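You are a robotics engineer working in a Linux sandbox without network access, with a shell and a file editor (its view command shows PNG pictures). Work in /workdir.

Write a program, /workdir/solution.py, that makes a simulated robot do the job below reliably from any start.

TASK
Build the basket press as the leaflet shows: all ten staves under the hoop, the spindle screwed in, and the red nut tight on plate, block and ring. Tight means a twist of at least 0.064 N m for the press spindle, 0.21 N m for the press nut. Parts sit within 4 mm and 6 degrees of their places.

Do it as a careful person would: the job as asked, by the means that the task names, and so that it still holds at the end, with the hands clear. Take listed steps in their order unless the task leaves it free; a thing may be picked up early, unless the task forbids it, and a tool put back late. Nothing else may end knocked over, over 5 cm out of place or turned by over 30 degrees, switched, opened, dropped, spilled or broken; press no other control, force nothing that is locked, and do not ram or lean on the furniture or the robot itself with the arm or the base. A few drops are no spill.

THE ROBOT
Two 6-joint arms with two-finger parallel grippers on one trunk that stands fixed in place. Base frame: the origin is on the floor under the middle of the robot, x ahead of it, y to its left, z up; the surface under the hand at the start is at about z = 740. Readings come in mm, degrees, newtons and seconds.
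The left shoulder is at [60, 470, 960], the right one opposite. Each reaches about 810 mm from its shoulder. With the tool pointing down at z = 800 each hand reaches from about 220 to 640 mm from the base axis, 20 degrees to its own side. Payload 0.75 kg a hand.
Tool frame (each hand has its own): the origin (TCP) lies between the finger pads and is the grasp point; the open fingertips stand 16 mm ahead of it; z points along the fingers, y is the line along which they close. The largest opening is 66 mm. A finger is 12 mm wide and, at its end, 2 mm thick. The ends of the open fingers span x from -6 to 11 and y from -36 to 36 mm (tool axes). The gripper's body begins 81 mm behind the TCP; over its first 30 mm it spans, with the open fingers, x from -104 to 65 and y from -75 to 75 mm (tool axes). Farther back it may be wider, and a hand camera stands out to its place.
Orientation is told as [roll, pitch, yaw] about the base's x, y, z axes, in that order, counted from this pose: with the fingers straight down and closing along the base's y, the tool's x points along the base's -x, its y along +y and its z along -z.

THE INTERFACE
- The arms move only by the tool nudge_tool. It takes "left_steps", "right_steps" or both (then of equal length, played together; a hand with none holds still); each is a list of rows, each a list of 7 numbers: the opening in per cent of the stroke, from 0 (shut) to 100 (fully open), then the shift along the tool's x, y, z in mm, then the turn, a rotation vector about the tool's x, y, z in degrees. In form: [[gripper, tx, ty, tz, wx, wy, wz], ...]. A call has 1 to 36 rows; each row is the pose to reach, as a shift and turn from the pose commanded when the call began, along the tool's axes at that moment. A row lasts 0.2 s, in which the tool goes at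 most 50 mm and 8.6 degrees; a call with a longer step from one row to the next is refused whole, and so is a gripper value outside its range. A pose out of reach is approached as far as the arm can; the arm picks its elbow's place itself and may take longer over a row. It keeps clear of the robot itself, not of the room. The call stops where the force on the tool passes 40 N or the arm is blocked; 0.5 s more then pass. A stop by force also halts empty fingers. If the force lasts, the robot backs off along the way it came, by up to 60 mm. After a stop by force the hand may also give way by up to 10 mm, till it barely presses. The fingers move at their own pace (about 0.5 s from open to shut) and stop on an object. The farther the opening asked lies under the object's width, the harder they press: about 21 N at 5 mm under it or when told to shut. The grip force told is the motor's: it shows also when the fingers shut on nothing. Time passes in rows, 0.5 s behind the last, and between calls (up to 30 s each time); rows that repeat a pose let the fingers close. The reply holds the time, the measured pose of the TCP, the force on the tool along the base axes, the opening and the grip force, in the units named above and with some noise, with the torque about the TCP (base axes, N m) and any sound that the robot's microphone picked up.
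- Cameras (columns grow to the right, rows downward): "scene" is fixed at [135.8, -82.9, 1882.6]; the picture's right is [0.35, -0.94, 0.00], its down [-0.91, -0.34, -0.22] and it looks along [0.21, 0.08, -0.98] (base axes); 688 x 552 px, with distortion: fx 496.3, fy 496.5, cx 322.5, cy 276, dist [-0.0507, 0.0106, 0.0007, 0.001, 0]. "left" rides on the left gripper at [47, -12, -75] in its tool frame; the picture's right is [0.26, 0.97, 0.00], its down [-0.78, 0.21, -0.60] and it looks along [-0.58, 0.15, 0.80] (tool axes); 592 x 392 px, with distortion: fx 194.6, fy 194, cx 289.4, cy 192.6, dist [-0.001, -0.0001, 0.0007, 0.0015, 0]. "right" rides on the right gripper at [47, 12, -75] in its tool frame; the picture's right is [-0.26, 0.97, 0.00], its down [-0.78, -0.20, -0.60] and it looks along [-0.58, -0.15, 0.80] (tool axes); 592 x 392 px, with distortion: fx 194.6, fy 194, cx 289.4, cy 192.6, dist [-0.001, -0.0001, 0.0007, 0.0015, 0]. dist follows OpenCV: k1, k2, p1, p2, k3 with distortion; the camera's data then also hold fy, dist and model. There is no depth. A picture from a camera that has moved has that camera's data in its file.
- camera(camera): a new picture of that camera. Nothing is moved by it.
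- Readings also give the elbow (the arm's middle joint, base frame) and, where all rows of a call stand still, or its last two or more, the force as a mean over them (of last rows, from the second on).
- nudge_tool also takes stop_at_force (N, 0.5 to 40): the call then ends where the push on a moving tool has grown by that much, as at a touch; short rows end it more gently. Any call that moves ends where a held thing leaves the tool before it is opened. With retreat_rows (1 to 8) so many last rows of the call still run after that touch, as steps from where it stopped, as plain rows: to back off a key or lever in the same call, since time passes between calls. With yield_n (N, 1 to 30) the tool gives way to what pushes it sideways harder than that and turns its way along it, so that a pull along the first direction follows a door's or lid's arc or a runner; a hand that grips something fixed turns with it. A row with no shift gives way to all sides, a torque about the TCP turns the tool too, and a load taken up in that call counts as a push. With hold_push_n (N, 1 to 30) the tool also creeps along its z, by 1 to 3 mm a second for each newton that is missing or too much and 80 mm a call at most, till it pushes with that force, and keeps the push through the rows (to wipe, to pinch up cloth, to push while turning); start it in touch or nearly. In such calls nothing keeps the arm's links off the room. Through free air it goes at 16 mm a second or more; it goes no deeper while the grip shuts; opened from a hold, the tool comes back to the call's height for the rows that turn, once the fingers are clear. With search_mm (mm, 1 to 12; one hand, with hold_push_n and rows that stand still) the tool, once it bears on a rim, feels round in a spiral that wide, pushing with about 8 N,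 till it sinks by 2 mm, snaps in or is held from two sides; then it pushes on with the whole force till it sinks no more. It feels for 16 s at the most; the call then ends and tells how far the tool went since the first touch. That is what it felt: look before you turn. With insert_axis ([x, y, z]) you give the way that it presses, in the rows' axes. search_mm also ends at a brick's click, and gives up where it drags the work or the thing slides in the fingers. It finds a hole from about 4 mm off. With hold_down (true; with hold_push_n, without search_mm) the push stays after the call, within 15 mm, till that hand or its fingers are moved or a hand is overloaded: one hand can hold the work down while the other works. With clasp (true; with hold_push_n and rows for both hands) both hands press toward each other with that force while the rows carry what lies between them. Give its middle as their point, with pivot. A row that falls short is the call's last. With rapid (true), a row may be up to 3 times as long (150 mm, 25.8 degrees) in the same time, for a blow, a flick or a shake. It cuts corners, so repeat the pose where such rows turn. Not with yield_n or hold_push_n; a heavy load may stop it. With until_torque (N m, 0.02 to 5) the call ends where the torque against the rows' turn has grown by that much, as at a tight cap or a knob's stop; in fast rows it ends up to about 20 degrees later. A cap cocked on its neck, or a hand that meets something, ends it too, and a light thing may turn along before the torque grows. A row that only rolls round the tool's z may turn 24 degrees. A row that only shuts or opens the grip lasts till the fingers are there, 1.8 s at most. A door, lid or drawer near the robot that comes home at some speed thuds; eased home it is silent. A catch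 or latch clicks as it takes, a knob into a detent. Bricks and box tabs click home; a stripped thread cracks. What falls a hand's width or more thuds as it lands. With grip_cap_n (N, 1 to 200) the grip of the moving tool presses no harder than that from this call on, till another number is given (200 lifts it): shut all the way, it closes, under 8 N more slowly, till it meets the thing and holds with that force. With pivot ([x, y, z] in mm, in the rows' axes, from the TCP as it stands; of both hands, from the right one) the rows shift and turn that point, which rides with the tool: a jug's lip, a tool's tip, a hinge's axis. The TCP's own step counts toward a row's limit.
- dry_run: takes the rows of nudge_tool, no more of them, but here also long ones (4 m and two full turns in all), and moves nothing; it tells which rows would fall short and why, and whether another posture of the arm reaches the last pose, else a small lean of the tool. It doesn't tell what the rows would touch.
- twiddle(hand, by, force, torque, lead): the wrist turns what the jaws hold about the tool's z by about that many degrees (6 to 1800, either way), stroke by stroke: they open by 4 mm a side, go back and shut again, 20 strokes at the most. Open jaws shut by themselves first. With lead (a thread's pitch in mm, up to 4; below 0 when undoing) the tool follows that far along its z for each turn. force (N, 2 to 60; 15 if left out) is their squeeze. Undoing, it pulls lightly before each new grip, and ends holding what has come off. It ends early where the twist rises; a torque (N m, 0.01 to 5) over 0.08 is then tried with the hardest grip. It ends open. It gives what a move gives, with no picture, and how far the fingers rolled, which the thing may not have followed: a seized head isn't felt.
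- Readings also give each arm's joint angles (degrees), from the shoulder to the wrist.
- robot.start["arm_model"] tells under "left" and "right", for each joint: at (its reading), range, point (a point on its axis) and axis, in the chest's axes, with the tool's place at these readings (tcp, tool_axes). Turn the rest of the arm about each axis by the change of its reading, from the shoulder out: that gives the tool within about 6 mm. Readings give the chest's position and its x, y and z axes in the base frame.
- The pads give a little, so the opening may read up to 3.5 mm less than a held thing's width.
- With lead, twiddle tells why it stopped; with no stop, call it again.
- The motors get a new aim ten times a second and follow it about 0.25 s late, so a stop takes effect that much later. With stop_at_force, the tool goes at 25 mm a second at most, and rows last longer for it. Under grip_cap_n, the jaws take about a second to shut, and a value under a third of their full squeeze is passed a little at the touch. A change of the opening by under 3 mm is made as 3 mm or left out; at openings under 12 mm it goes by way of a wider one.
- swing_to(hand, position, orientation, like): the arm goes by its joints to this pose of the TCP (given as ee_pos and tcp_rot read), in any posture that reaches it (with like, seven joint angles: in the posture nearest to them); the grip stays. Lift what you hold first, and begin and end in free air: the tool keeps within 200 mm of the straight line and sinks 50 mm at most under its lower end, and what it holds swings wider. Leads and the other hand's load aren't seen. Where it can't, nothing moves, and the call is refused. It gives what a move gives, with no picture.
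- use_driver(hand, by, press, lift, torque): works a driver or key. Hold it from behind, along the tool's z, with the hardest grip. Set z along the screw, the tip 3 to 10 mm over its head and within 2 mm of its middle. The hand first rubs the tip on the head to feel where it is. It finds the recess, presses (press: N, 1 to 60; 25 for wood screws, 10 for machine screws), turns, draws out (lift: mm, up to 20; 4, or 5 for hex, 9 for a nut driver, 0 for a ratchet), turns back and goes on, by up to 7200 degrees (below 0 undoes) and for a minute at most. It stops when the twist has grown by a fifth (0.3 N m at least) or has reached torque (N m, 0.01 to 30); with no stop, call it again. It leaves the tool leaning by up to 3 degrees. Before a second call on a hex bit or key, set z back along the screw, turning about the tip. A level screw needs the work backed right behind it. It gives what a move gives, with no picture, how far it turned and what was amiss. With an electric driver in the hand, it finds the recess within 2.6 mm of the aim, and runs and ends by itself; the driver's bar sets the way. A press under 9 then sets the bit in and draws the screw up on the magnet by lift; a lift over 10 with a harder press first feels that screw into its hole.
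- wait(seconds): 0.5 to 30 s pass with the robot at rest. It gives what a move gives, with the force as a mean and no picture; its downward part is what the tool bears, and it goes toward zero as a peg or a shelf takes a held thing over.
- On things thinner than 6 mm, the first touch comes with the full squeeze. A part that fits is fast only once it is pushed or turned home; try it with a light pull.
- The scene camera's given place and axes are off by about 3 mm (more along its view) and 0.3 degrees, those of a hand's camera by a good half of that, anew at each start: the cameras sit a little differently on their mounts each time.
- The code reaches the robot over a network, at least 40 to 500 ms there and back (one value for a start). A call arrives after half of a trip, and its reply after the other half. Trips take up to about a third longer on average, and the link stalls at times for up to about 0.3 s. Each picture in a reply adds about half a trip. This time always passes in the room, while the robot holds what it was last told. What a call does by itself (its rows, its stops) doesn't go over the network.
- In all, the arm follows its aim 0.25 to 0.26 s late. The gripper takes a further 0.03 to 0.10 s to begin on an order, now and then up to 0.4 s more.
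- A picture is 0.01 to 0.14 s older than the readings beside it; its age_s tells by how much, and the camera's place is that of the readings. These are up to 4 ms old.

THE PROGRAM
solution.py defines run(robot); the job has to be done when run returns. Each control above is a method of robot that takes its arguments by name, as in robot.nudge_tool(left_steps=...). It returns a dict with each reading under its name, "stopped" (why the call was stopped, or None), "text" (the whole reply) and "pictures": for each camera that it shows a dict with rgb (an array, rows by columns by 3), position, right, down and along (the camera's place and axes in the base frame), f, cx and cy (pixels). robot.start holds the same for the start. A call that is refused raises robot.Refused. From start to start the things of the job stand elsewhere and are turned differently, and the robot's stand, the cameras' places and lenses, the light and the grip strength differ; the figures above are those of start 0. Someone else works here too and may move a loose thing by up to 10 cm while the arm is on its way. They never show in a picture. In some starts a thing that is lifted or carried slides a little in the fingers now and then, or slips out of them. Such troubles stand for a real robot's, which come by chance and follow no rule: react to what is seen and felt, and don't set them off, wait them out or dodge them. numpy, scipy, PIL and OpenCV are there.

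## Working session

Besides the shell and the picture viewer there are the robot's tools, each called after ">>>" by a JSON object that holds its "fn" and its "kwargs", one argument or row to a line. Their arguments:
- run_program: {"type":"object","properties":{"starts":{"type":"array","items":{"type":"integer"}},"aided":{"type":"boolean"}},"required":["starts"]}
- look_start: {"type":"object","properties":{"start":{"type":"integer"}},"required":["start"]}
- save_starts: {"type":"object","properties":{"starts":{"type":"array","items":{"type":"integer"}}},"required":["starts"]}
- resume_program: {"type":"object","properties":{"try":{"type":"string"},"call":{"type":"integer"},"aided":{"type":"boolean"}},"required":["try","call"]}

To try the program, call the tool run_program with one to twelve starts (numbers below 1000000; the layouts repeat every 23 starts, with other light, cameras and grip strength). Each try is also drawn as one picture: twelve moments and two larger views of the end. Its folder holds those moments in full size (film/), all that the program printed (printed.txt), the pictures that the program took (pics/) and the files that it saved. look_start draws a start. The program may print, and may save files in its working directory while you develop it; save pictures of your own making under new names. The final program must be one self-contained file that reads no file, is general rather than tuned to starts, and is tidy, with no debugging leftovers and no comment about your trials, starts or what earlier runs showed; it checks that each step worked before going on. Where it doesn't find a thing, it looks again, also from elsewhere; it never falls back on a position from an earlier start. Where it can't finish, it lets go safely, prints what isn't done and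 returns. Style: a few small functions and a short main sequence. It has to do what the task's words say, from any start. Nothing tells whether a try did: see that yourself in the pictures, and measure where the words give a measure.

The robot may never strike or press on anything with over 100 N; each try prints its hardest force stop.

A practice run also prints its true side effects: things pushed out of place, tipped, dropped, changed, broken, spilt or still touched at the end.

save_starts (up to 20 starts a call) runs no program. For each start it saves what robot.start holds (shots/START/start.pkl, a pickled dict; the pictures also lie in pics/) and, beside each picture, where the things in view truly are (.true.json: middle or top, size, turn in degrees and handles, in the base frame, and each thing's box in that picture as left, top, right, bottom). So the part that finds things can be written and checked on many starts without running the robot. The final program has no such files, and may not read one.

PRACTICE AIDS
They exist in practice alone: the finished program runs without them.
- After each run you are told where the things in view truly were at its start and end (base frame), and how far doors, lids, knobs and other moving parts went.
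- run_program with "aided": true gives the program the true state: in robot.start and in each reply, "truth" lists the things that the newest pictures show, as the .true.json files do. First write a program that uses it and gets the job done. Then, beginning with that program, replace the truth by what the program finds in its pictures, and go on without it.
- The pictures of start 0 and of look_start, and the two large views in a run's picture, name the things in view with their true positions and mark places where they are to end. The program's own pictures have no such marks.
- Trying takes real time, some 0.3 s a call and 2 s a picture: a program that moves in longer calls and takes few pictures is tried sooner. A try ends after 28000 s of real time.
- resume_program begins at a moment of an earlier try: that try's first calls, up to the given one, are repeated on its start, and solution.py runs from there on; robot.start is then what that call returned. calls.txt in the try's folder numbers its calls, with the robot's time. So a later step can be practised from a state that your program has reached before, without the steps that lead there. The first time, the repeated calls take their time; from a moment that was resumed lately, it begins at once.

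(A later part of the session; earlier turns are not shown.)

>>> {"fn": "run_program", "kwargs": {
  "starts": [0,1,2,3,4,5,6,7,8,9,10,11],
  "aided": true
}}

```text
start 0: the program ran to its end; ended at 24 s after 21 calls; force stops 0; side effects: none; picture: runs/028_start0/film.png
truly, at the start (base frame, mm): oak stave middle [404.0, 340.0, 800.0], turned -91.0 degrees; oak stave middle [404.0, 298.0, 800.0], turned -91.0 degrees; oak stave middle [403.0, 256.0, 800.0], turned -91.0 degrees; oak stave middle [403.0, 214.0, 800.0], turned -91.0 degrees; oak stave middle [402.0, 172.0, 800.0], turned -91.0 degrees; oak stave middle [484.0, 340.0, 800.0], turned -91.0 degrees; oak stave middle [484.0, 298.0, 800.0], turned -91.0 degrees; oak stave middle [483.0, 256.0, 800.0], turned -91.0 degrees; oak stave middle [483.0, 214.0, 800.0], turned -91.0 degrees; oak stave middle [482.0, 172.0, 800.0], turned -91.0 degrees; basket hoop middle [598.0, -126.0, 749.0], turned -75.0 degrees; press plate middle [739.0, -366.0, 784.0], turned -80.0 degrees; pressure block middle [306.0, -347.0, 751.0], turned -99.0 degrees; thrust ring middle [333.0, -151.0, 745.0], turned -152.0 degrees; press spindle middle [482.0, -315.0, 819.0], turned -93.0 degrees; press nut middle [407.0, 50.0, 753.0], turned 139.0 degrees
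truly, at the end (base frame, mm): oak stave middle [404.0, 340.0, 800.0], turned -91.0 degrees; oak stave middle [404.0, 298.0, 800.0], turned -91.0 degrees; oak stave middle [403.0, 256.0, 800.0], turned -91.0 degrees; oak stave middle [403.0, 214.0, 800.0], turned -91.0 degrees; oak stave middle [402.0, 172.0, 800.0], turned -91.0 degrees; oak stave middle [484.0, 340.0, 800.0], turned -91.0 degrees; oak stave middle [484.0, 298.0, 800.0], turned -91.0 degrees; oak stave middle [483.0, 256.0, 800.0], turned -91.0 degrees; oak stave middle [483.0, 214.0, 800.0], turned -91.0 degrees; oak stave middle [482.0, 172.0, 800.0], turned -91.0 degrees; basket hoop middle [598.0, -126.0, 749.0], turned -75.0 degrees; press plate middle [739.0, -366.0, 784.0], turned -80.0 degrees; pressure block middle [306.0, -347.0, 751.0], turned -99.0 degrees; thrust ring middle [333.0, -151.0, 745.0], turned -152.0 degrees; press spindle middle [482.0, -315.0, 819.0], turned -93.0 degrees; press nut middle [407.0, 50.0, 753.0], turned 139.0 degrees

start 1: the program ran to its end; ended at 22 s after 21 calls; force stops 0; side effects: none; picture: runs/028_start1/film.png
truly, at the start (base frame, mm): oak stave middle [462.0, 387.0, 800.0], turned -60.0 degrees; oak stave middle [483.0, 350.0, 800.0], turned -60.0 degrees; oak stave middle [503.0, 314.0, 800.0], turned -60.0 degrees; oak stave middle [524.0, 277.0, 800.0], turned -60.0 degrees; oak stave middle [545.0, 241.0, 800.0], turned -60.0 degrees; oak stave middle [532.0, 426.0, 800.0], turned -60.0 degrees; oak stave middle [552.0, 390.0, 800.0], turned -60.0 degrees; oak stave middle [573.0, 353.0, 800.0], turned -60.0 degrees; oak stave middle [594.0, 316.0, 800.0], turned -60.0 degrees; oak stave middle [614.0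, 280.0, 800.0], turned -60.0 degrees; basket hoop middle [346.0, 71.0, 749.0], turned 171.0 degrees; press plate middle [565.0, -136.0, 784.0], turned 108.0 degrees; pressure block middle [615.0, -381.0, 751.0], turned -93.0 degrees; thrust ring middle [394.0, -144.0, 745.0], turned -20.0 degrees; press spindle middle [474.0, -316.0, 819.0], turned -107.0 degrees; press nut middle [361.0, 287.0, 753.0], turned 163.0 degrees
truly, at the end (base frame, mm): oak stave middle [462.0, 387.0, 800.0], turned -60.0 degrees; oak stave middle [483.0, 350.0, 800.0], turned -60.0 degrees; oak stave middle [503.0, 314.0, 800.0], turned -60.0 degrees; oak stave middle [524.0, 277.0, 800.0], turned -60.0 degrees; oak stave middle [545.0, 241.0, 800.0], turned -60.0 degrees; oak stave middle [532.0, 426.0, 800.0], turned -60.0 degrees; oak stave middle [552.0, 390.0, 800.0], turned -60.0 degrees; oak stave middle [573.0, 353.0, 800.0], turned -60.0 degrees; oak stave middle [594.0, 316.0, 800.0], turned -60.0 degrees; oak stave middle [614.0, 280.0, 800.0], turned -60.0 degrees; basket hoop middle [346.0, 71.0, 749.0], turned 171.0 degrees; press plate middle [565.0, -136.0, 784.0], turned 108.0 degrees; pressure block middle [615.0, -381.0, 751.0], turned -93.0 degrees; thrust ring middle [394.0, -144.0, 745.0], turned -20.0 degrees; press spindle middle [474.0, -316.0, 819.0], turned -107.0 degrees; press nut middle [361.0, 287.0, 753.0], turned 163.0 degrees

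start 2: the program ran to its end; ended at 20 s after 21 calls; force stops 0; side effects: none; picture: runs/028_start2/film.png
truly, at the start (base frame, mm): oak stave middle [505.0, 367.0, 800.0], turned -89.0 degrees; oak stave middle [506.0, 325.0, 800.0], turned -89.0 degrees; oak stave middle [506.0, 283.0, 800.0], turned -89.0 degrees; oak stave middle [507.0, 241.0, 800.0], turned -89.0 degrees; oak stave middle [507.0, 199.0, 800.0], turned -89.0 degrees; oak stave middle [585.0, 368.0, 800.0], turned -89.0 degrees; oak stave middle [586.0, 326.0, 800.0], turned -89.0 degrees; oak stave middle [586.0, 284.0, 800.0], turned -89.0 degrees; oak stave middle [587.0, 242.0, 800.0], turned -89.0 degrees; oak stave middle [587.0, 200.0, 800.0], turned -89.0 degrees; basket hoop middle [454.0, -169.0, 749.0], turned 21.0 degrees; press plate middle [629.0, -130.0, 784.0], turned -97.0 degrees; pressure block middle [697.0, -254.0, 751.0], turned 116.0 degrees; thrust ring middle [368.0, -310.0, 745.0], turned -49.0 degrees; press spindle middle [580.0, -358.0, 819.0], turned -120.0 degrees; press nut middle [361.0, 90.0, 753.0], turned 173.0 degrees
truly, at the end (base frame, mm): oak stave middle [505.0, 367.0, 800.0], turned -89.0 degrees; oak stave middle [506.0, 325.0, 800.0], turned -89.0 degrees; oak stave middle [506.0, 283.0, 800.0], turned -89.0 degrees; oak stave middle [507.0, 241.0, 800.0], turned -89.0 degrees; oak stave middle [507.0, 199.0, 800.0], turned -89.0 degrees; oak stave middle [585.0, 368.0, 800.0], turned -89.0 degrees; oak stave middle [586.0, 326.0, 800.0], turned -89.0 degrees; oak stave middle [586.0, 284.0, 800.0], turned -89.0 degrees; oak stave middle [587.0, 242.0, 800.0], turned -89.0 degrees; oak stave middle [587.0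, 200.0, 800.0], turned -89.0 degrees; basket hoop middle [454.0, -169.0, 749.0], turned 21.0 degrees; press plate middle [629.0, -130.0, 784.0], turned -97.0 degrees; pressure block middle [697.0, -254.0, 751.0], turned 116.0 degrees; thrust ring middle [368.0, -310.0, 745.0], turned -49.0 degrees; press spindle middle [580.0, -358.0, 819.0], turned -120.0 degrees; press nut middle [361.0, 90.0, 753.0], turned 173.0 degrees

start 3: the program ran to its end; ended at 19 s after 21 calls; force stops 0; side effects: none; picture: runs/028_start3/film.png
truly, at the start (base frame, mm): oak stave middle [528.0, 350.0, 800.0], turned -98.0 degrees; oak stave middle [523.0, 308.0, 800.0], turned -98.0 degrees; oak stave middle [517.0, 267.0, 800.0], turned -98.0 degrees; oak stave middle [511.0, 225.0, 800.0], turned -98.0 degrees; oak stave middle [505.0, 183.0, 800.0], turned -98.0 degrees; oak stave middle [608.0, 339.0, 800.0], turned -98.0 degrees; oak stave middle [602.0, 297.0, 800.0], turned -98.0 degrees; oak stave middle [596.0, 256.0, 800.0], turned -98.0 degrees; oak stave middle [590.0, 214.0, 800.0], turned -98.0 degrees; oak stave middle [585.0, 173.0, 800.0], turned -98.0 degrees; basket hoop middle [366.0, -120.0, 749.0], turned 165.0 degrees; press plate middle [562.0, -127.0, 784.0], turned 68.0 degrees; pressure block middle [711.0, -264.0, 751.0], turned 131.0 degrees; thrust ring middle [491.0, -375.0, 745.0], turned -175.0 degrees; press spindle middle [558.0, -245.0, 819.0], turned -119.0 degrees; press nut middle [410.0, 58.0, 753.0], turned 139.0 degrees
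truly, at the end (base frame, mm): oak stave middle [528.0, 350.0, 800.0], turned -98.0 degrees; oak stave middle [523.0, 308.0, 800.0], turned -98.0 degrees; oak stave middle [517.0, 267.0, 800.0], turned -98.0 degrees; oak stave middle [511.0, 225.0, 800.0], turned -98.0 degrees; oak stave middle [505.0, 183.0, 800.0], turned -98.0 degrees; oak stave middle [608.0, 339.0, 800.0], turned -98.0 degrees; oak stave middle [602.0, 297.0, 800.0], turned -98.0 degrees; oak stave middle [596.0, 256.0, 800.0], turned -98.0 degrees; oak stave middle [590.0, 214.0, 800.0], turned -98.0 degrees; oak stave middle [585.0, 173.0, 800.0], turned -98.0 degrees; basket hoop middle [366.0, -120.0, 749.0], turned 165.0 degrees; press plate middle [562.0, -127.0, 784.0], turned 68.0 degrees; pressure block middle [711.0, -264.0, 751.0], turned 131.0 degrees; thrust ring middle [491.0, -375.0, 745.0], turned -175.0 degrees; press spindle middle [558.0, -245.0, 819.0], turned -119.0 degrees; press nut middle [410.0, 58.0, 753.0], turned 139.0 degrees

start 4: the program ran to its end; ended at 24 s after 21 calls; force stops 0; side effects: none; picture: runs/028_start4/film.png
truly, at the start (base frame, mm): oak stave middle [410.0, 440.0, 800.0], turned -88.0 degrees; oak stave middle [411.0, 398.0, 800.0], turned -88.0 degrees; oak stave middle [413.0, 356.0, 800.0], turned -88.0 degrees; oak stave middle [414.0, 314.0, 800.0], turned -88.0 degrees; oak stave middle [415.0, 272.0, 800.0], turned -88.0 degrees; oak stave middle [490.0, 443.0, 800.0], turned -88.0 degrees; oak stave middle [491.0, 401.0, 800.0], turned -88.0 degrees; oak stave middle [493.0, 359.0, 800.0], turned -88.0 degrees; oak stave middle [494.0, 317.0, 800.0], turned -88.0 degrees; oak stave middle [495.0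, 275.0, 800.0], turned -88.0 degrees; basket hoop middle [481.0, -135.0, 749.0], turned -89.0 degrees; press plate middle [627.0, -36.0, 784.0], turned -89.0 degrees; pressure block middle [459.0, -299.0, 751.0], turned -10.0 degrees; thrust ring middle [373.0, -147.0, 745.0], turned 3.0 degrees; press spindle middle [567.0, -308.0, 819.0], turned -81.0 degrees; press nut middle [347.0, 102.0, 753.0], turned -96.0 degrees
truly, at the end (base frame, mm): oak stave middle [410.0, 440.0, 800.0], turned -88.0 degrees; oak stave middle [411.0, 398.0, 800.0], turned -88.0 degrees; oak stave middle [413.0, 356.0, 800.0], turned -88.0 degrees; oak stave middle [414.0, 314.0, 800.0], turned -88.0 degrees; oak stave middle [415.0, 272.0, 800.0], turned -88.0 degrees; oak stave middle [490.0, 443.0, 800.0], turned -88.0 degrees; oak stave middle [491.0, 401.0, 800.0], turned -88.0 degrees; oak stave middle [493.0, 359.0, 800.0], turned -88.0 degrees; oak stave middle [494.0, 317.0, 800.0], turned -88.0 degrees; oak stave middle [495.0, 275.0, 800.0], turned -88.0 degrees; basket hoop middle [481.0, -135.0, 749.0], turned -89.0 degrees; press plate middle [627.0, -36.0, 784.0], turned -89.0 degrees; pressure block middle [459.0, -299.0, 751.0], turned -10.0 degrees; thrust ring middle [373.0, -147.0, 745.0], turned 3.0 degrees; press spindle middle [567.0, -308.0, 819.0], turned -81.0 degrees; press nut middle [347.0, 102.0, 753.0], turned -96.0 degrees

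start 5: the program ran to its end; ended at 18 s after 21 calls; force stops 0; side effects: none; picture: runs/028_start5/film.png
truly, at the start (base frame, mm): oak stave middle [502.0, 328.0, 800.0], turned -82.0 degrees; oak stave middle [508.0, 287.0, 800.0], turned -82.0 degrees; oak stave middle [514.0, 245.0, 800.0], turned -82.0 degrees; oak stave middle [519.0, 203.0, 800.0], turned -82.0 degrees; oak stave middle [525.0, 162.0, 800.0], turned -82.0 degrees; oak stave middle [581.0, 339.0, 800.0], turned -82.0 degrees; oak stave middle [587.0, 298.0, 800.0], turned -82.0 degrees; oak stave middle [593.0, 256.0, 800.0], turned -82.0 degrees; oak stave middle [599.0, 215.0, 800.0], turned -82.0 degrees; oak stave middle [605.0, 173.0, 800.0], turned -82.0 degrees; basket hoop middle [370.0, -87.0, 749.0], turned -19.0 degrees; press plate middle [667.0, -125.0, 784.0], turned -102.0 degrees; pressure block middle [433.0, -253.0, 751.0], turned 73.0 degrees; thrust ring middle [415.0, -359.0, 745.0], turned -57.0 degrees; press spindle middle [567.0, -266.0, 819.0], turned -99.0 degrees; press nut middle [714.0, 250.0, 753.0], turned -60.0 degrees
truly, at the end (base frame, mm): oak stave middle [502.0, 328.0, 800.0], turned -82.0 degrees; oak stave middle [508.0, 287.0, 800.0], turned -82.0 degrees; oak stave middle [514.0, 245.0, 800.0], turned -82.0 degrees; oak stave middle [519.0, 203.0, 800.0], turned -82.0 degrees; oak stave middle [525.0, 162.0, 800.0], turned -82.0 degrees; oak stave middle [581.0, 339.0, 800.0], turned -82.0 degrees; oak stave middle [587.0, 298.0, 800.0], turned -82.0 degrees; oak stave middle [593.0, 256.0, 800.0], turned -82.0 degrees; oak stave middle [599.0, 215.0, 800.0], turned -82.0 degrees; oak stave middle [605.0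, 173.0, 800.0], turned -82.0 degrees; basket hoop middle [370.0, -87.0, 749.0], turned -19.0 degrees; press plate middle [667.0, -125.0, 784.0], turned -102.0 degrees; pressure block middle [433.0, -253.0, 751.0], turned 73.0 degrees; thrust ring middle [415.0, -359.0, 745.0], turned -57.0 degrees; press spindle middle [567.0, -266.0, 819.0], turned -99.0 degrees; press nut middle [714.0, 250.0, 753.0], turned -60.0 degrees

start 6: the program ran to its end; ended at 25 s after 21 calls; force stops 0; side effects: none; picture: runs/028_start6/film.png
truly, at the start (base frame, mm): oak stave middle [578.0, 418.0, 800.0], turned -112.0 degrees; oak stave middle [562.0, 379.0, 800.0], turned -112.0 degrees; oak stave middle [546.0, 340.0, 800.0], turned -112.0 degrees; oak stave middle [531.0, 301.0, 800.0], turned -112.0 degrees; oak stave middle [515.0, 262.0, 800.0], turned -112.0 degrees; oak stave middle [652.0, 389.0, 800.0], turned -112.0 degrees; oak stave middle [636.0, 350.0, 800.0], turned -112.0 degrees; oak stave middle [621.0, 311.0, 800.0], turned -112.0 degrees; oak stave middle [605.0, 272.0, 800.0], turned -112.0 degrees; oak stave middle [589.0, 233.0, 800.0], turned -112.0 degrees; basket hoop middle [363.0, 8.0, 749.0], turned 80.0 degrees; press plate middle [583.0, -101.0, 784.0], turned -105.0 degrees; pressure block middle [434.0, -311.0, 751.0], turned -60.0 degrees; thrust ring middle [526.0, -234.0, 745.0], turned -64.0 degrees; press spindle middle [579.0, -318.0, 819.0], turned -121.0 degrees; press nut middle [412.0, 213.0, 753.0], turned -21.0 degrees
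truly, at the end (base frame, mm): oak stave middle [578.0, 418.0, 800.0], turned -112.0 degrees; oak stave middle [562.0, 379.0, 800.0], turned -112.0 degrees; oak stave middle [546.0, 340.0, 800.0], turned -112.0 degrees; oak stave middle [531.0, 301.0, 800.0], turned -112.0 degrees; oak stave middle [515.0, 262.0, 800.0], turned -112.0 degrees; oak stave middle [652.0, 389.0, 800.0], turned -112.0 degrees; oak stave middle [636.0, 350.0, 800.0], turned -112.0 degrees; oak stave middle [621.0, 311.0, 800.0], turned -112.0 degrees; oak stave middle [605.0, 272.0, 800.0], turned -112.0 degrees; oak stave middle [589.0, 233.0, 800.0], turned -112.0 degrees; basket hoop middle [363.0, 8.0, 749.0], turned 80.0 degrees; pressure block middle [434.0, -311.0, 751.0], turned -60.0 degrees; thrust ring middle [526.0, -234.0, 745.0], turned -64.0 degrees; press spindle middle [579.0, -318.0, 819.0], turned -121.0 degrees; press nut middle [412.0, 213.0, 753.0], turned -21.0 degrees; pressure gauge middle [468.0, 520.0, 790.0], turned -90.0 degrees

start 7: the program ran to its end; ended at 23 s after 21 calls; force stops 0; side effects: none; picture: runs/028_start7/film.png
truly, at the start (base frame, mm): oak stave middle [493.0, 403.0, 800.0], turned -88.0 degrees; oak stave middle [494.0, 361.0, 800.0], turned -88.0 degrees; oak stave middle [496.0, 319.0, 800.0], turned -88.0 degrees; oak stave middle [497.0, 277.0, 800.0], turned -88.0 degrees; oak stave middle [499.0, 235.0, 800.0], turned -88.0 degrees; oak stave middle [573.0, 405.0, 800.0], turned -88.0 degrees; oak stave middle [574.0, 363.0, 800.0], turned -88.0 degrees; oak stave middle [576.0, 322.0, 800.0], turned -88.0 degrees; oak stave middle [577.0, 280.0, 800.0], turned -88.0 degrees; oak stave middle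 [579.0, 238.0, 800.0], turned -88.0 degrees; basket hoop middle [348.0, -131.0, 749.0], turned -174.0 degrees; press plate middle [587.0, -79.0, 784.0], turned 80.0 degrees; pressure block middle [498.0, -213.0, 751.0], turned -59.0 degrees; thrust ring middle [314.0, -265.0, 745.0], turned -2.0 degrees; press spindle middle [640.0, -307.0, 819.0], turned -57.0 degrees; press nut middle [347.0, 124.0, 753.0], turned -109.0 degrees
truly, at the end (base frame, mm): oak stave middle [493.0, 403.0, 800.0], turned -88.0 degrees; oak stave middle [494.0, 361.0, 800.0], turned -88.0 degrees; oak stave middle [496.0, 319.0, 800.0], turned -88.0 degrees; oak stave middle [497.0, 277.0, 800.0], turned -88.0 degrees; oak stave middle [499.0, 235.0, 800.0], turned -88.0 degrees; oak stave middle [573.0, 405.0, 800.0], turned -88.0 degrees; oak stave middle [574.0, 363.0, 800.0], turned -88.0 degrees; oak stave middle [576.0, 322.0, 800.0], turned -88.0 degrees; oak stave middle [577.0, 280.0, 800.0], turned -88.0 degrees; oak stave middle [579.0, 238.0, 800.0], turned -88.0 degrees; basket hoop middle [348.0, -131.0, 749.0], turned -174.0 degrees; press plate middle [587.0, -79.0, 784.0], turned 80.0 degrees; pressure block middle [498.0, -213.0, 751.0], turned -59.0 degrees; thrust ring middle [314.0, -265.0, 745.0], turned -2.0 degrees; press spindle middle [640.0, -307.0, 819.0], turned -57.0 degrees; press nut middle [347.0, 124.0, 753.0], turned -109.0 degrees

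start 8: the program ran to its end; ended at 21 s after 21 calls; force stops 0; side effects: none; picture: runs/028_start8/film.png
truly, at the start (base frame, mm): oak stave middle [495.0, 265.0, 800.0], turned -83.0 degrees; oak stave middle [500.0, 224.0, 800.0], turned -83.0 degrees; oak stave middle [505.0, 182.0, 800.0], turned -83.0 degrees; oak stave middle [510.0, 140.0, 800.0], turned -83.0 degrees; oak stave middle [515.0, 98.0, 800.0], turned -83.0 degrees; oak stave middle [575.0, 275.0, 800.0], turned -83.0 degrees; oak stave middle [579.0, 233.0, 800.0], turned -83.0 degrees; oak stave middle [584.0, 191.0, 800.0], turned -83.0 degrees; oak stave middle [589.0, 149.0, 800.0], turned -83.0 degrees; oak stave middle [594.0, 108.0, 800.0], turned -83.0 degrees; basket hoop middle [394.0, -242.0, 749.0], turned 88.0 degrees; press plate middle [569.0, -210.0, 784.0], turned -63.0 degrees; pressure block middle [738.0, -337.0, 751.0], turned -97.0 degrees; thrust ring middle [430.0, -423.0, 745.0], turned 3.0 degrees; press spindle middle [558.0, -356.0, 819.0], turned -119.0 degrees; press nut middle [376.0, -96.0, 753.0], turned 8.0 degrees
truly, at the end (base frame, mm): oak stave middle [495.0, 265.0, 800.0], turned -83.0 degrees; oak stave middle [500.0, 224.0, 800.0], turned -83.0 degrees; oak stave middle [505.0, 182.0, 800.0], turned -83.0 degrees; oak stave middle [510.0, 140.0, 800.0], turned -83.0 degrees; oak stave middle [515.0, 98.0, 800.0], turned -83.0 degrees; oak stave middle [575.0, 275.0, 800.0], turned -83.0 degrees; oak stave middle [579.0, 233.0, 800.0], turned -83.0 degrees; oak stave middle [584.0, 191.0, 800.0], turned -83.0 degrees; oak stave middle [589.0, 149.0, 800.0], turned -83.0 degrees; oak stave middle [594.0, 108.0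, 800.0], turned -83.0 degrees; basket hoop middle [394.0, -242.0, 749.0], turned 88.0 degrees; press plate middle [569.0, -210.0, 784.0], turned -63.0 degrees; pressure block middle [738.0, -337.0, 751.0], turned -97.0 degrees; thrust ring middle [430.0, -423.0, 745.0], turned 3.0 degrees; press spindle middle [558.0, -356.0, 819.0], turned -119.0 degrees; press nut middle [376.0, -96.0, 753.0], turned 8.0 degrees

start 9: the program ran to its end; ended at 28 s after 21 calls; force stops 0; side effects: none; picture: runs/028_start9/film.png
truly, at the start (base frame, mm): oak stave middle [559.0, 413.0, 800.0], turned -100.0 degrees; oak stave middle [552.0, 371.0, 800.0], turned -100.0 degrees; oak stave middle [545.0, 330.0, 800.0], turned -100.0 degrees; oak stave middle [537.0, 289.0, 800.0], turned -100.0 degrees; oak stave middle [530.0, 247.0, 800.0], turned -100.0 degrees; oak stave middle [638.0, 399.0, 800.0], turned -100.0 degrees; oak stave middle [631.0, 357.0, 800.0], turned -100.0 degrees; oak stave middle [623.0, 316.0, 800.0], turned -100.0 degrees; oak stave middle [616.0, 275.0, 800.0], turned -100.0 degrees; oak stave middle [609.0, 233.0, 800.0], turned -100.0 degrees; basket hoop middle [317.0, -43.0, 749.0], turned 76.0 degrees; press plate middle [577.0, -118.0, 784.0], turned 110.0 degrees; pressure block middle [632.0, -424.0, 751.0], turned 170.0 degrees; thrust ring middle [525.0, -259.0, 745.0], turned 130.0 degrees; press spindle middle [682.0, -234.0, 819.0], turned -102.0 degrees; press nut middle [318.0, 161.0, 753.0], turned -3.0 degrees
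truly, at the end (base frame, mm): oak stave middle [559.0, 413.0, 800.0], turned -100.0 degrees; oak stave middle [552.0, 371.0, 800.0], turned -100.0 degrees; oak stave middle [545.0, 330.0, 800.0], turned -100.0 degrees; oak stave middle [537.0, 289.0, 800.0], turned -100.0 degrees; oak stave middle [530.0, 247.0, 800.0], turned -100.0 degrees; oak stave middle [638.0, 399.0, 800.0], turned -100.0 degrees; oak stave middle [631.0, 357.0, 800.0], turned -100.0 degrees; oak stave middle [623.0, 316.0, 800.0], turned -100.0 degrees; oak stave middle [616.0, 275.0, 800.0], turned -100.0 degrees; oak stave middle [609.0, 233.0, 800.0], turned -100.0 degrees; basket hoop middle [317.0, -43.0, 749.0], turned 76.0 degrees; press plate middle [577.0, -118.0, 784.0], turned 110.0 degrees; pressure block middle [632.0, -424.0, 751.0], turned 170.0 degrees; thrust ring middle [525.0, -259.0, 745.0], turned 130.0 degrees; press spindle middle [682.0, -234.0, 819.0], turned -102.0 degrees; press nut middle [318.0, 161.0, 753.0], turned -3.0 degrees

start 10: the program ran to its end; ended at 24 s after 21 calls; force stops 0; side effects: none; picture: runs/028_start10/film.png
truly, at the start (base frame, mm): oak stave middle [520.0, 455.0, 800.0], turned -104.0 degrees; oak stave middle [510.0, 415.0, 800.0], turned -104.0 degrees; oak stave middle [499.0, 374.0, 800.0], turned -104.0 degrees; oak stave middle [489.0, 333.0, 800.0], turned -104.0 degrees; oak stave middle [479.0, 292.0, 800.0], turned -104.0 degrees; oak stave middle [597.0, 436.0, 800.0], turned -104.0 degrees; oak stave middle [587.0, 395.0, 800.0], turned -104.0 degrees; oak stave middle [577.0, 354.0, 800.0], turned -104.0 degrees; oak stave middle [567.0, 314.0, 800.0], turned -104.0 degrees; oak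 stave middle [557.0, 273.0, 800.0], turned -104.0 degrees; basket hoop middle [433.0, -112.0, 749.0], turned -7.0 degrees; press plate middle [603.0, -6.0, 784.0], turned 117.0 degrees; pressure block middle [630.0, -131.0, 751.0], turned -19.0 degrees; thrust ring middle [620.0, -286.0, 745.0], turned -144.0 degrees; press spindle middle [525.0, -250.0, 819.0], turned -103.0 degrees; press nut middle [308.0, 137.0, 753.0], turned -170.0 degrees
truly, at the end (base frame, mm): oak stave middle [520.0, 455.0, 800.0], turned -104.0 degrees; oak stave middle [510.0, 415.0, 800.0], turned -104.0 degrees; oak stave middle [499.0, 374.0, 800.0], turned -104.0 degrees; oak stave middle [489.0, 333.0, 800.0], turned -104.0 degrees; oak stave middle [479.0, 292.0, 800.0], turned -104.0 degrees; oak stave middle [597.0, 436.0, 800.0], turned -104.0 degrees; oak stave middle [587.0, 395.0, 800.0], turned -104.0 degrees; oak stave middle [577.0, 354.0, 800.0], turned -104.0 degrees; oak stave middle [567.0, 314.0, 800.0], turned -104.0 degrees; oak stave middle [557.0, 273.0, 800.0], turned -104.0 degrees; basket hoop middle [433.0, -112.0, 749.0], turned -7.0 degrees; press plate middle [603.0, -6.0, 784.0], turned 117.0 degrees; pressure block middle [630.0, -131.0, 751.0], turned -19.0 degrees; thrust ring middle [620.0, -286.0, 745.0], turned -144.0 degrees; press spindle middle [525.0, -250.0, 819.0], turned -103.0 degrees; press nut middle [308.0, 137.0, 753.0], turned -170.0 degrees

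start 11: the program ran to its end; ended at 20 s after 21 calls; force stops 0; side effects: none; picture: runs/028_start11/film.png
truly, at the start (base frame, mm): oak stave middle [530.0, 280.0, 800.0], turned -92.0 degrees; oak stave middle [528.0, 238.0, 800.0], turned -92.0 degrees; oak stave middle [526.0, 196.0, 800.0], turned -92.0 degrees; oak stave middle [525.0, 154.0, 800.0], turned -92.0 degrees; oak stave middle [523.0, 112.0, 800.0], turned -92.0 degrees; oak stave middle [610.0, 277.0, 800.0], turned -92.0 degrees; oak stave middle [608.0, 235.0, 800.0], turned -92.0 degrees; oak stave middle [606.0, 193.0, 800.0], turned -92.0 degrees; oak stave middle [605.0, 151.0, 800.0], turned -92.0 degrees; oak stave middle [603.0, 109.0, 800.0], turned -92.0 degrees; basket hoop middle [320.0, -204.0, 749.0], turned -96.0 degrees; press plate middle [625.0, -204.0, 784.0], turned -12.0 degrees; pressure block middle [468.0, -286.0, 751.0], turned 175.0 degrees; thrust ring middle [520.0, -404.0, 745.0], turned 92.0 degrees; press spindle middle [642.0, -415.0, 819.0], turned -115.0 degrees; press nut middle [406.0, 108.0, 753.0], turned -10.0 degrees
truly, at the end (base frame, mm): oak stave middle [530.0, 280.0, 800.0], turned -92.0 degrees; oak stave middle [528.0, 238.0, 800.0], turned -92.0 degrees; oak stave middle [526.0, 196.0, 800.0], turned -92.0 degrees; oak stave middle [525.0, 154.0, 800.0], turned -92.0 degrees; oak stave middle [523.0, 112.0, 800.0], turned -92.0 degrees; oak stave middle [610.0, 277.0, 800.0], turned -92.0 degrees; oak stave middle [608.0, 235.0, 800.0], turned -92.0 degrees; oak stave middle [606.0, 193.0, 800.0], turned -92.0 degrees; oak stave middle [605.0, 151.0, 800.0], turned -92.0 degrees; oak stave middle [603.0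, 109.0, 800.0], turned -92.0 degrees; basket hoop middle [320.0, -204.0, 749.0], turned -96.0 degrees; press plate middle [625.0, -204.0, 784.0], turned -12.0 degrees; pressure block middle [468.0, -286.0, 751.0], turned 175.0 degrees; thrust ring middle [520.0, -404.0, 745.0], turned 92.0 degrees; press spindle middle [642.0, -415.0, 819.0], turned -115.0 degrees; press nut middle [406.0, 108.0, 753.0], turned -10.0 degrees
```

```bash
cd /workdir && ls && ls src dev && wc -l src/*.py dev/*.py && cat solution.py
```

```text
dev
pics
runs
shots
solution.py
src
start0
view
dev:
B0.pkl
C0.pkl
V.pkl
V2.pkl
__pycache__
ba.py
ba2.py
ba3.py
basepos.py
crop.py
ctl.py
ctl2.py
dims.py
dims2.py
exp.py
fake.py
g1.py
g2.py
g3.py
kin.py
lib.py
logbot.py
mont.py
mont2.py
rep.py
rob.py
sheet.py
t1.py
t10.py
t11.py
t2.py
t3.py
t4.py
t5.py
t6.py
t7.py
t8.py
t9.py
tab.py
tune.py
vis.py

src:
a_geometry.py
b_models.py
c_vision.py
d_robot.py
e_plan.py
  220 src/a_geometry.py
   71 src/b_models.py
  239 src/c_vision.py
  150 src/d_robot.py
  110 src/e_plan.py
   78 dev/ba.py
   20 dev/ba2.py
   22 dev/ba3.py
   19 dev/basepos.py
   12 dev/crop.py
   71 dev/ctl.py
   38 dev/ctl2.py
   37 dev/dims.py
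   11 dev/dims2.py
  124 dev/exp.py
   40 dev/fake.py
   16 dev/g1.py
   43 dev/g2.py
    9 dev/g3.py
   48 dev/kin.py
   13 dev/lib.py
   21 dev/logbot.py
   14 dev/mont.py
   14 dev/mont2.py
    6 dev/rep.py
   33 dev/rob.py
   15 dev/sheet.py
   19 dev/t1.py
   36 dev/t10.py
   14 dev/t11.py
   22 dev/t2.py
   34 dev/t3.py
   29 dev/t4.py
   13 dev/t5.py
   13 dev/t6.py
   14 dev/t7.py
   12 dev/t8.py
   39 dev/t9.py
   11 dev/tab.py
   37 dev/tune.py
   70 dev/vis.py
 1857 total
import sys;sys.path.insert(0,'/workdir/dev')
from exp import *
STATIONS=[(350,360,-5),(450,360,22),(450,100,22),(350,100,-5)]
def run(robot):
    robot=Log(robot)
    try:
        c=Cell(robot);c.fences=[(Body(box((200,900),(-700,900),(TABLE,915))),np.eye(4))]
        for a in sorted(c.arms,key=lambda a:-abs(a.link.pose()[1,3])): travel(c,a,REST[a.side])
        c.view()
        for a in c.arms:
            sign=np.sign(SHOULDER[a.side][1])
            for x,y,t in STATIONS:
                travel(c,a,a.link.solve(pose(leaning(radians(-8)*sign,radians(t)),(x,y*sign,985))));c.view(a)
            travel(c,a,REST[a.side])
    finally: robot.save()
```

```bash
cd /workdir && cat src/a_geometry.py src/b_models.py
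```

```text
"""Builds the basket press: ten staves, hoop, spindle, plate, block, ring and nut.

Every part has a small solid model. A Kalman filter fits the models' edges to the
pictures and so learns both where things are and how each arm errs. A planner picks
hand, grip and path against the same models. Units: mm, radians, newtons.
"""
from collections import namedtuple
from functools import cached_property, lru_cache
from itertools import pairwise, product

import cv2
import numpy as np
from numpy import cos, pi, radians, sin
from numpy.linalg import norm
from scipy.spatial import ConvexHull
from scipy.spatial.transform import Rotation

# ---------------------------------------------------------------- poses and kinematics

UP = np.array([0, 0, 1.])
DOWNWARD = np.diag([-1., 1, -1])
SHOULDER = {'left': np.array([60., 470, 960]), 'right': np.array([60., -470, 960])}
JOINT_SIGN = {'left': np.array([-1., 1, 1, -1, 1, -1]), 'right': np.ones(6)}
JOINT_AXIS = [2, 1, 1, 2, 1, 2]
JOINT_OFFSET = [(0, 0, 0), (0, 0, 0), (59.55, 0, 300), (0, 0, 200), (0, 0, 100), (0, 0, 105)]
JOINT_LOW, JOINT_HIGH = radians([-120, -80, 26, -150, 10, -162]), radians([120, 67, 160, 150, 120, 162])
HAND_LENGTH = 199.75


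def rot(axis, angle):
    c, s = cos(angle), sin(angle)
    return np.array([[[1, 0, 0], [0, c, -s], [0, s, c]], [[c, 0, s], [0, 1, 0], [-s, 0, c]],
                     [[c, -s, 0], [s, c, 0], [0, 0, 1]]][axis], float)


def pose(R=None, p=(0, 0, 0)):
    T = np.eye(4)
    T[:3, 3] = p
    if R is not None:
        T[:3, :3] = R
    return T


def flat(x, y, z, yaw=0.):
    return pose(rot(2, yaw), (x, y, z))


def twist(x):
    return pose(cv2.Rodrigues(np.array(x[3:], float))[0], x[:3])


def inv(T):
    return pose(T[:3, :3].T, -T[:3, :3].T @ T[:3, 3])


def tf(T, points):
    return np.asarray(points) @ T[:3, :3].T + T[:3, 3]


def shifted(T, by):
    return pose(T[:3, :3], T[:3, 3] + by)


def rotvec(R):
    return Rotation.from_matrix(R).as_rotvec()


def unit(v):
    return v / norm(v)


def heading(v):
    return np.arctan2(v[1], v[0])


def blend(A, B, s):
    turn = twist(np.r_[0, 0, 0, s * rotvec(A[:3, :3].T @ B[:3, :3])])
    return shifted(A @ turn, s * (B[:3, 3] - A[:3, 3]))


def leaning(azimuth, tilt, roll=0.):
    """Tool axes for fingers that lean by tilt from straight down toward azimuth."""
    return rot(2, azimuth) @ rot(1, -tilt) @ DOWNWARD @ rot(2, roll)


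def frames(side, q):
    """The six joint frames and, last, the tool frame."""
    out = [pose(p=SHOULDER[side])]
    for axis, offset, angle in zip(JOINT_AXIS, JOINT_OFFSET, q):
        out.append(out[-1] @ pose(rot(axis, angle), offset))
    return out[1:] + [out[-1] @ pose(p=(0, 0, HAND_LENGTH - 105))]


def fk(side, q):
    return frames(side, q)[-1]


def jacobian(side, q, point=None):
    chain = frames(side, q)
    point = chain[-1][:3, 3] if point is None else point
    axes = np.array([f[:3, a] for f, a in zip(chain, JOINT_AXIS)])
    return np.c_[np.cross(axes, point - np.array([f[:3, 3] for f in chain[:6]])), axes].T


def ik(side, T):
    """Joint angles for a tool pose, with elbow up and wrist bent forward; None if out of reach."""
    wrist = T[:3, 3] - HAND_LENGTH * T[:3, 2] - SHOULDER[side]
    upper, kink = norm(JOINT_OFFSET[2]), np.arctan2(JOINT_OFFSET[2][0], 300)
    c = (wrist @ wrist - upper ** 2 - 300 ** 2) / (600 * upper)
    if abs(c) > 1:
        return None
    bend = np.arccos(c)
    lift = np.arctan2(norm(wrist[:2]), wrist[2]) - np.arctan2(300 * sin(bend), upper + 300 * c) - kink
    M = (rot(2, heading(wrist)) @ rot(1, lift + bend + kink)).T @ T[:3, :3]
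    return np.array([heading(wrist), lift, bend + kink, heading(M[:, 2]), np.arccos(np.clip(M[2, 2], -1, 1)),
                     np.arctan2(M[2, 1], -M[2, 0])])


def gravity_load(side, q):
    """The torque of the arm's weight on each joint, in units of hand weight times metres."""
    chain = frames(side, q)
    load = np.zeros(6)
    for joints, centre, mass in ((2, chain[2][:3, 3], .87), (4, chain[4][:3, 3], 1.73), (6, tf(chain[5], (-21, 0, 0)), 1)):
        for j in range(joints):
            lever, axis = centre - chain[j][:3, 3], chain[j][:3, JOINT_AXIS[j]]
            load[j] += mass * (lever[0] * axis[1] - lever[1] * axis[0]) / 1000
    return load


# ---------------------------------------------------------------- solids

def line_points(a, b, spacing):
    return np.linspace(a, b, int(norm(np.subtract(b, a)) / spacing) + 2)


def circle_points(radius, z, n):
    a = np.linspace(0, 2 * pi, n + 1)
    return np.c_[radius * cos(a), radius * sin(a), np.full(n + 1, z)]


class Hull:
    """A convex solid. Its edges are polylines that may show in a picture."""

    def __init__(self, corners, edges=()):
        hull = ConvexHull(corners)
        self.planes, self.lines = np.unique(hull.equations.round(5), axis=0), list(edges)
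        ends = [hull.points[np.intersect1d(hull.simplices[i], hull.simplices[j])]
                for i, around in enumerate(hull.neighbors) for j in around
                if i < j and hull.equations[i, :3] @ hull.equations[j, :3] < .9999]
        self.cloud = np.vstack([line_points(a, b, 5) for a, b in ends])

    def distance(self, points):
        return (points @ self.planes[:, :3].T + self.planes[:, 3]).max(1)

    def hides(self, eye, points, pad):
        rate = (points - eye) @ self.planes[:, :3].T + 1e-9
        t = (pad - self.planes[:, :3] @ eye - self.planes[:, 3]) / rate
        return np.where(rate < 0, t, 0).max(1).clip(0) < np.where(rate > 0, t, 1).min(1).clip(None, 1)

    def edges(self, eye):
        return self.lines


def box(xs, ys, zs, bevel=None, T=np.eye(4)):
    """A box; with a bevel given, its edges are looked for in pictures, that far inside."""
    edges = []
    if bevel is not None:
        inner = tf(T, list(product(*[(a + bevel, b - bevel) for a, b in (xs, ys, zs)])))
        edges = [inner[[i, i + step]] for step in (1, 2, 4) for i in range(8) if not i & step]
    return Hull(tf(T, list(product(xs, ys, zs))), edges)


class Tube:
    """A cylinder along the z of T, with a bore. Rims are its circles (radius, z) that show."""

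    def __init__(self, radius, bottom, top, bore=0., rims=None, sides=True, T=np.eye(4)):
        self.radius, self.bottom, self.top, self.bore, self.sides = radius, bottom, top, bore, sides
        self.T, self.back = T, inv(T)
        radii = [radius, bore] if bore else [radius]
        self.rims = list(product(radii, (bottom, top))) if rims is None else rims
        levels = np.linspace(bottom, top, int((top - bottom) / 12) + 2)
        self.cloud = tf(T, np.vstack([circle_points(r, z, int(r) + 6) for r in radii for z in levels]))

    def distance(self, points):
        x, y, z = tf(self.back, points).T
        r = np.hypot(x, y)
        return np.max([r - self.radius, (self.bore or -1e3) - r, z - self.top, self.bottom - z], axis=0)

    def hides(self, eye, points, pad):
        eye = tf(self.back, eye)
        d = tf(self.back, points) - eye + 1e-9
        a, b = (d[:, :2] ** 2).sum(1), d[:, :2] @ eye[:2]
        root = np.sqrt((b * b - a * (eye[:2] @ eye[:2] - (self.radius + pad) ** 2)).clip(0))
        low, high = np.sort([(z - eye[2]) / d[:, 2] for z in (self.bottom - pad, self.top + pad)], axis=0)
        t0, t1 = np.maximum(low, (-b - root) / a).clip(0), np.minimum(high, (-b + root) / a).clip(None, 1)
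        widest = np.maximum(*[norm(eye[:2] + t[:, None] * d[:, :2], axis=1) for t in (t0, t1)])
        return (t0 < t1) & (widest > self.bore - pad)

    def edges(self, eye):
        eye = tf(self.back, eye)
        lines = [circle_points(r, z, 72) for r, z in self.rims]
        if self.sides and norm(eye[:2]) > self.radius:
            spread = np.arccos(self.radius / norm(eye[:2]))
            for a in heading(eye) + np.array([spread, -spread]):
                lines.append([(self.radius * cos(a), self.radius * sin(a), z) for z in (self.bottom, self.top)])
        return [tf(self.T, line) for line in lines]


class Body:
    """Solids that move as one."""

    def __init__(self, *solids):
        self.solids = solids
        self.cloud = np.vstack([s.cloud for s in solids])
        self.low, self.high = self.cloud.min(0), self.cloud.max(0)
        self.middle, self.radius = (self.low + self.high) / 2, norm(self.high - self.low) / 2

    def distance(self, points, limit):
        points = points[((points > self.low - limit) & (points < self.high + limit)).all(1)]
        return min(limit, *(s.distance(points).min() for s in self.solids)) if len(points) else limit
# ---------------------------------------------------------------- the parts (origin: middle of the foot)

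TABLE = 740.
FLOOR, COLLAR = 42., 60.          # heights above the table of the base's floor and of its pocket mouths
POCKET_RADIUS = 56.6
POCKETS = [flat(0, 0, 0, radians(a)) @ flat(POCKET_RADIUS, 0, FLOOR, pi / 2) for a in range(0, 360, 36)]
SLOTS = [flat(x, y, 10) for y in (-40, 40) for x in (-84, -42, 0, 42, 84)]


def outline(xs, ys, z, T=np.eye(4)):
    corners = tf(T, [(xs[0], ys[0], z), (xs[1], ys[0], z), (xs[1], ys[1], z), (xs[0], ys[1], z)])
    return [corners[[i - 1, i]] for i in range(4)]


def base_body():
    marks = outline((-85.5, -72.1), (-27.9, 27.9), FLOOR)
    for pocket in POCKETS:
        marks += outline((-15.07, 15.07), (-6.45, 6.45), COLLAR - FLOOR, pocket)
    return Body(Tube(92, 0, FLOOR, rims=[(5, FLOOR)], sides=False),
                Tube(100, 30, 58.5, 94.2, rims=[(100, 58.5), (94.2, 58.5)], sides=False),
                Tube(69, FLOOR, COLLAR, 47.5, rims=[], sides=False),
                Hull(list(product((-118, -90), (-5, 5), (33, 51))), marks),
                *[box((85, 110), (-13, 13), (0, 10), T=flat(0, 0, 0, radians(a))) for a in (0, 120, 240)])


def stave_body():
    loops = [outline((-14 + d, 14 - d), (-5 + d, 5 - d), z) for d, z in ((2.3, 0), (.15, 2.8), (.15, 97.2), (2.3, 100))]
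    uprights = [np.array([low[0], high[0]]) for low, high in zip(loops[1], loops[2])]
    return Body(Hull(np.vstack(sum(loops, [])), sum(loops, uprights)))


def nut_body():
    across = pose(rot(1, pi / 2), (0, 0, 17.5))
    wings = [Tube(5, a, b, rims=[], T=across) for a, b in ((-40, -15), (15, 40))]
    balls = [Tube(7.3, a, b, rims=[], sides=False, T=across) for a, b in ((-53, -39), (39, 53))]
    return Body(Tube(15, 0, 26, 7, rims=[(14.7, .3), (15, 24.5), (13.6, 26), (7, 26)]), *wings, *balls)


BODIES = {
    'base': base_body(),
    'rack': Body(box((-115, 115), (-60, 60), (0, 10), 0), *[box((-110, 110), (y - 12, y + 12), (10, 28)) for y in (-40, 40)]),
    'stave': stave_body(),
    'hoop': Body(Tube(68.2, 0, 19, 64.5, rims=[(68.1, 0), (68.1, 19)]), Tube(68.2, 15, 19, 52.4, rims=[(52.4, 19)], sides=False)),
    'holder': Body(box((-32, 32), (-32, 32), (0, 6), 0), Tube(16, 6, 40, 7.5, rims=[(16, 6), (16, 40), (7.5, 40)])),
    'spindle': Body(Tube(6.7, 9, 142, rims=[(6.7, 9)]), Tube(4, 0, 9, rims=[(4, 0)]), Tube(5, 142, 146, rims=[(4.5, 146)], sides=False)),
    'plate': Body(Tube(46, 0, 12, 7.5, rims=[(46, 0), (46, 12)]), Tube(20.8, 12, 88, 7.5, rims=[(20.8, 12), (20.8, 86), (18.8, 88), (7.3, 88)])),
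    'block': Body(Tube(26, 0, 22, 7.6, rims=[(25.6, .3), (25.4, 21.6), (8.3, 21.6)])),
    'ring': Body(Tube(18, 0, 10, 7.8, rims=[(17.8, .2), (17.6, 9.8), (9.8, 10), (7.8, 1)])),
    'nut': nut_body(),
}

# ---------------------------------------------------------------- the robot's shape

PAD, TIP = (-4, 10), 16           # the ends of the fingers along the tool's x and z
FINGER = np.array([*product(PAD, (0, 2.5), [TIP + .5]), (21, 2, -38), (21, 19, -38), *product((-23, 24), (2, 26), [-57])])
PALM = Body(box((-28, 28), (-78, 78), (-102, -69)), box((-109, -25), (-27, 27), (-135, -77)),
            box((25, 69), (-34, 34), (-108, -68)), box((-32, 32), (-40, 40), (-225, -100)))
FOREARM = Body(box((-32, 32), (-36, 36), (-20, 300)))
UPPER_ARM = Body(box((-35, 75), (-45, 45), (0, 330)))


@lru_cache(None)
def fingers(opening):
    knuckle = np.array(list(product((-25, 29), (2, 27), (-70, -48))))
    return Body(*[Hull((part + (0, opening / 2, 0)) * (1, s, 1)) for part in (FINGER, knuckle) for s in (1, -1)])


def arm_bodies(side, q, opening, tool=None):
    chain = frames(side, q)
    tool = chain[-1] if tool is None else tool
    return [(fingers(round(opening)), tool), (PALM, tool), (FOREARM, chain[2]), (UPPER_ARM, chain[1])]
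```

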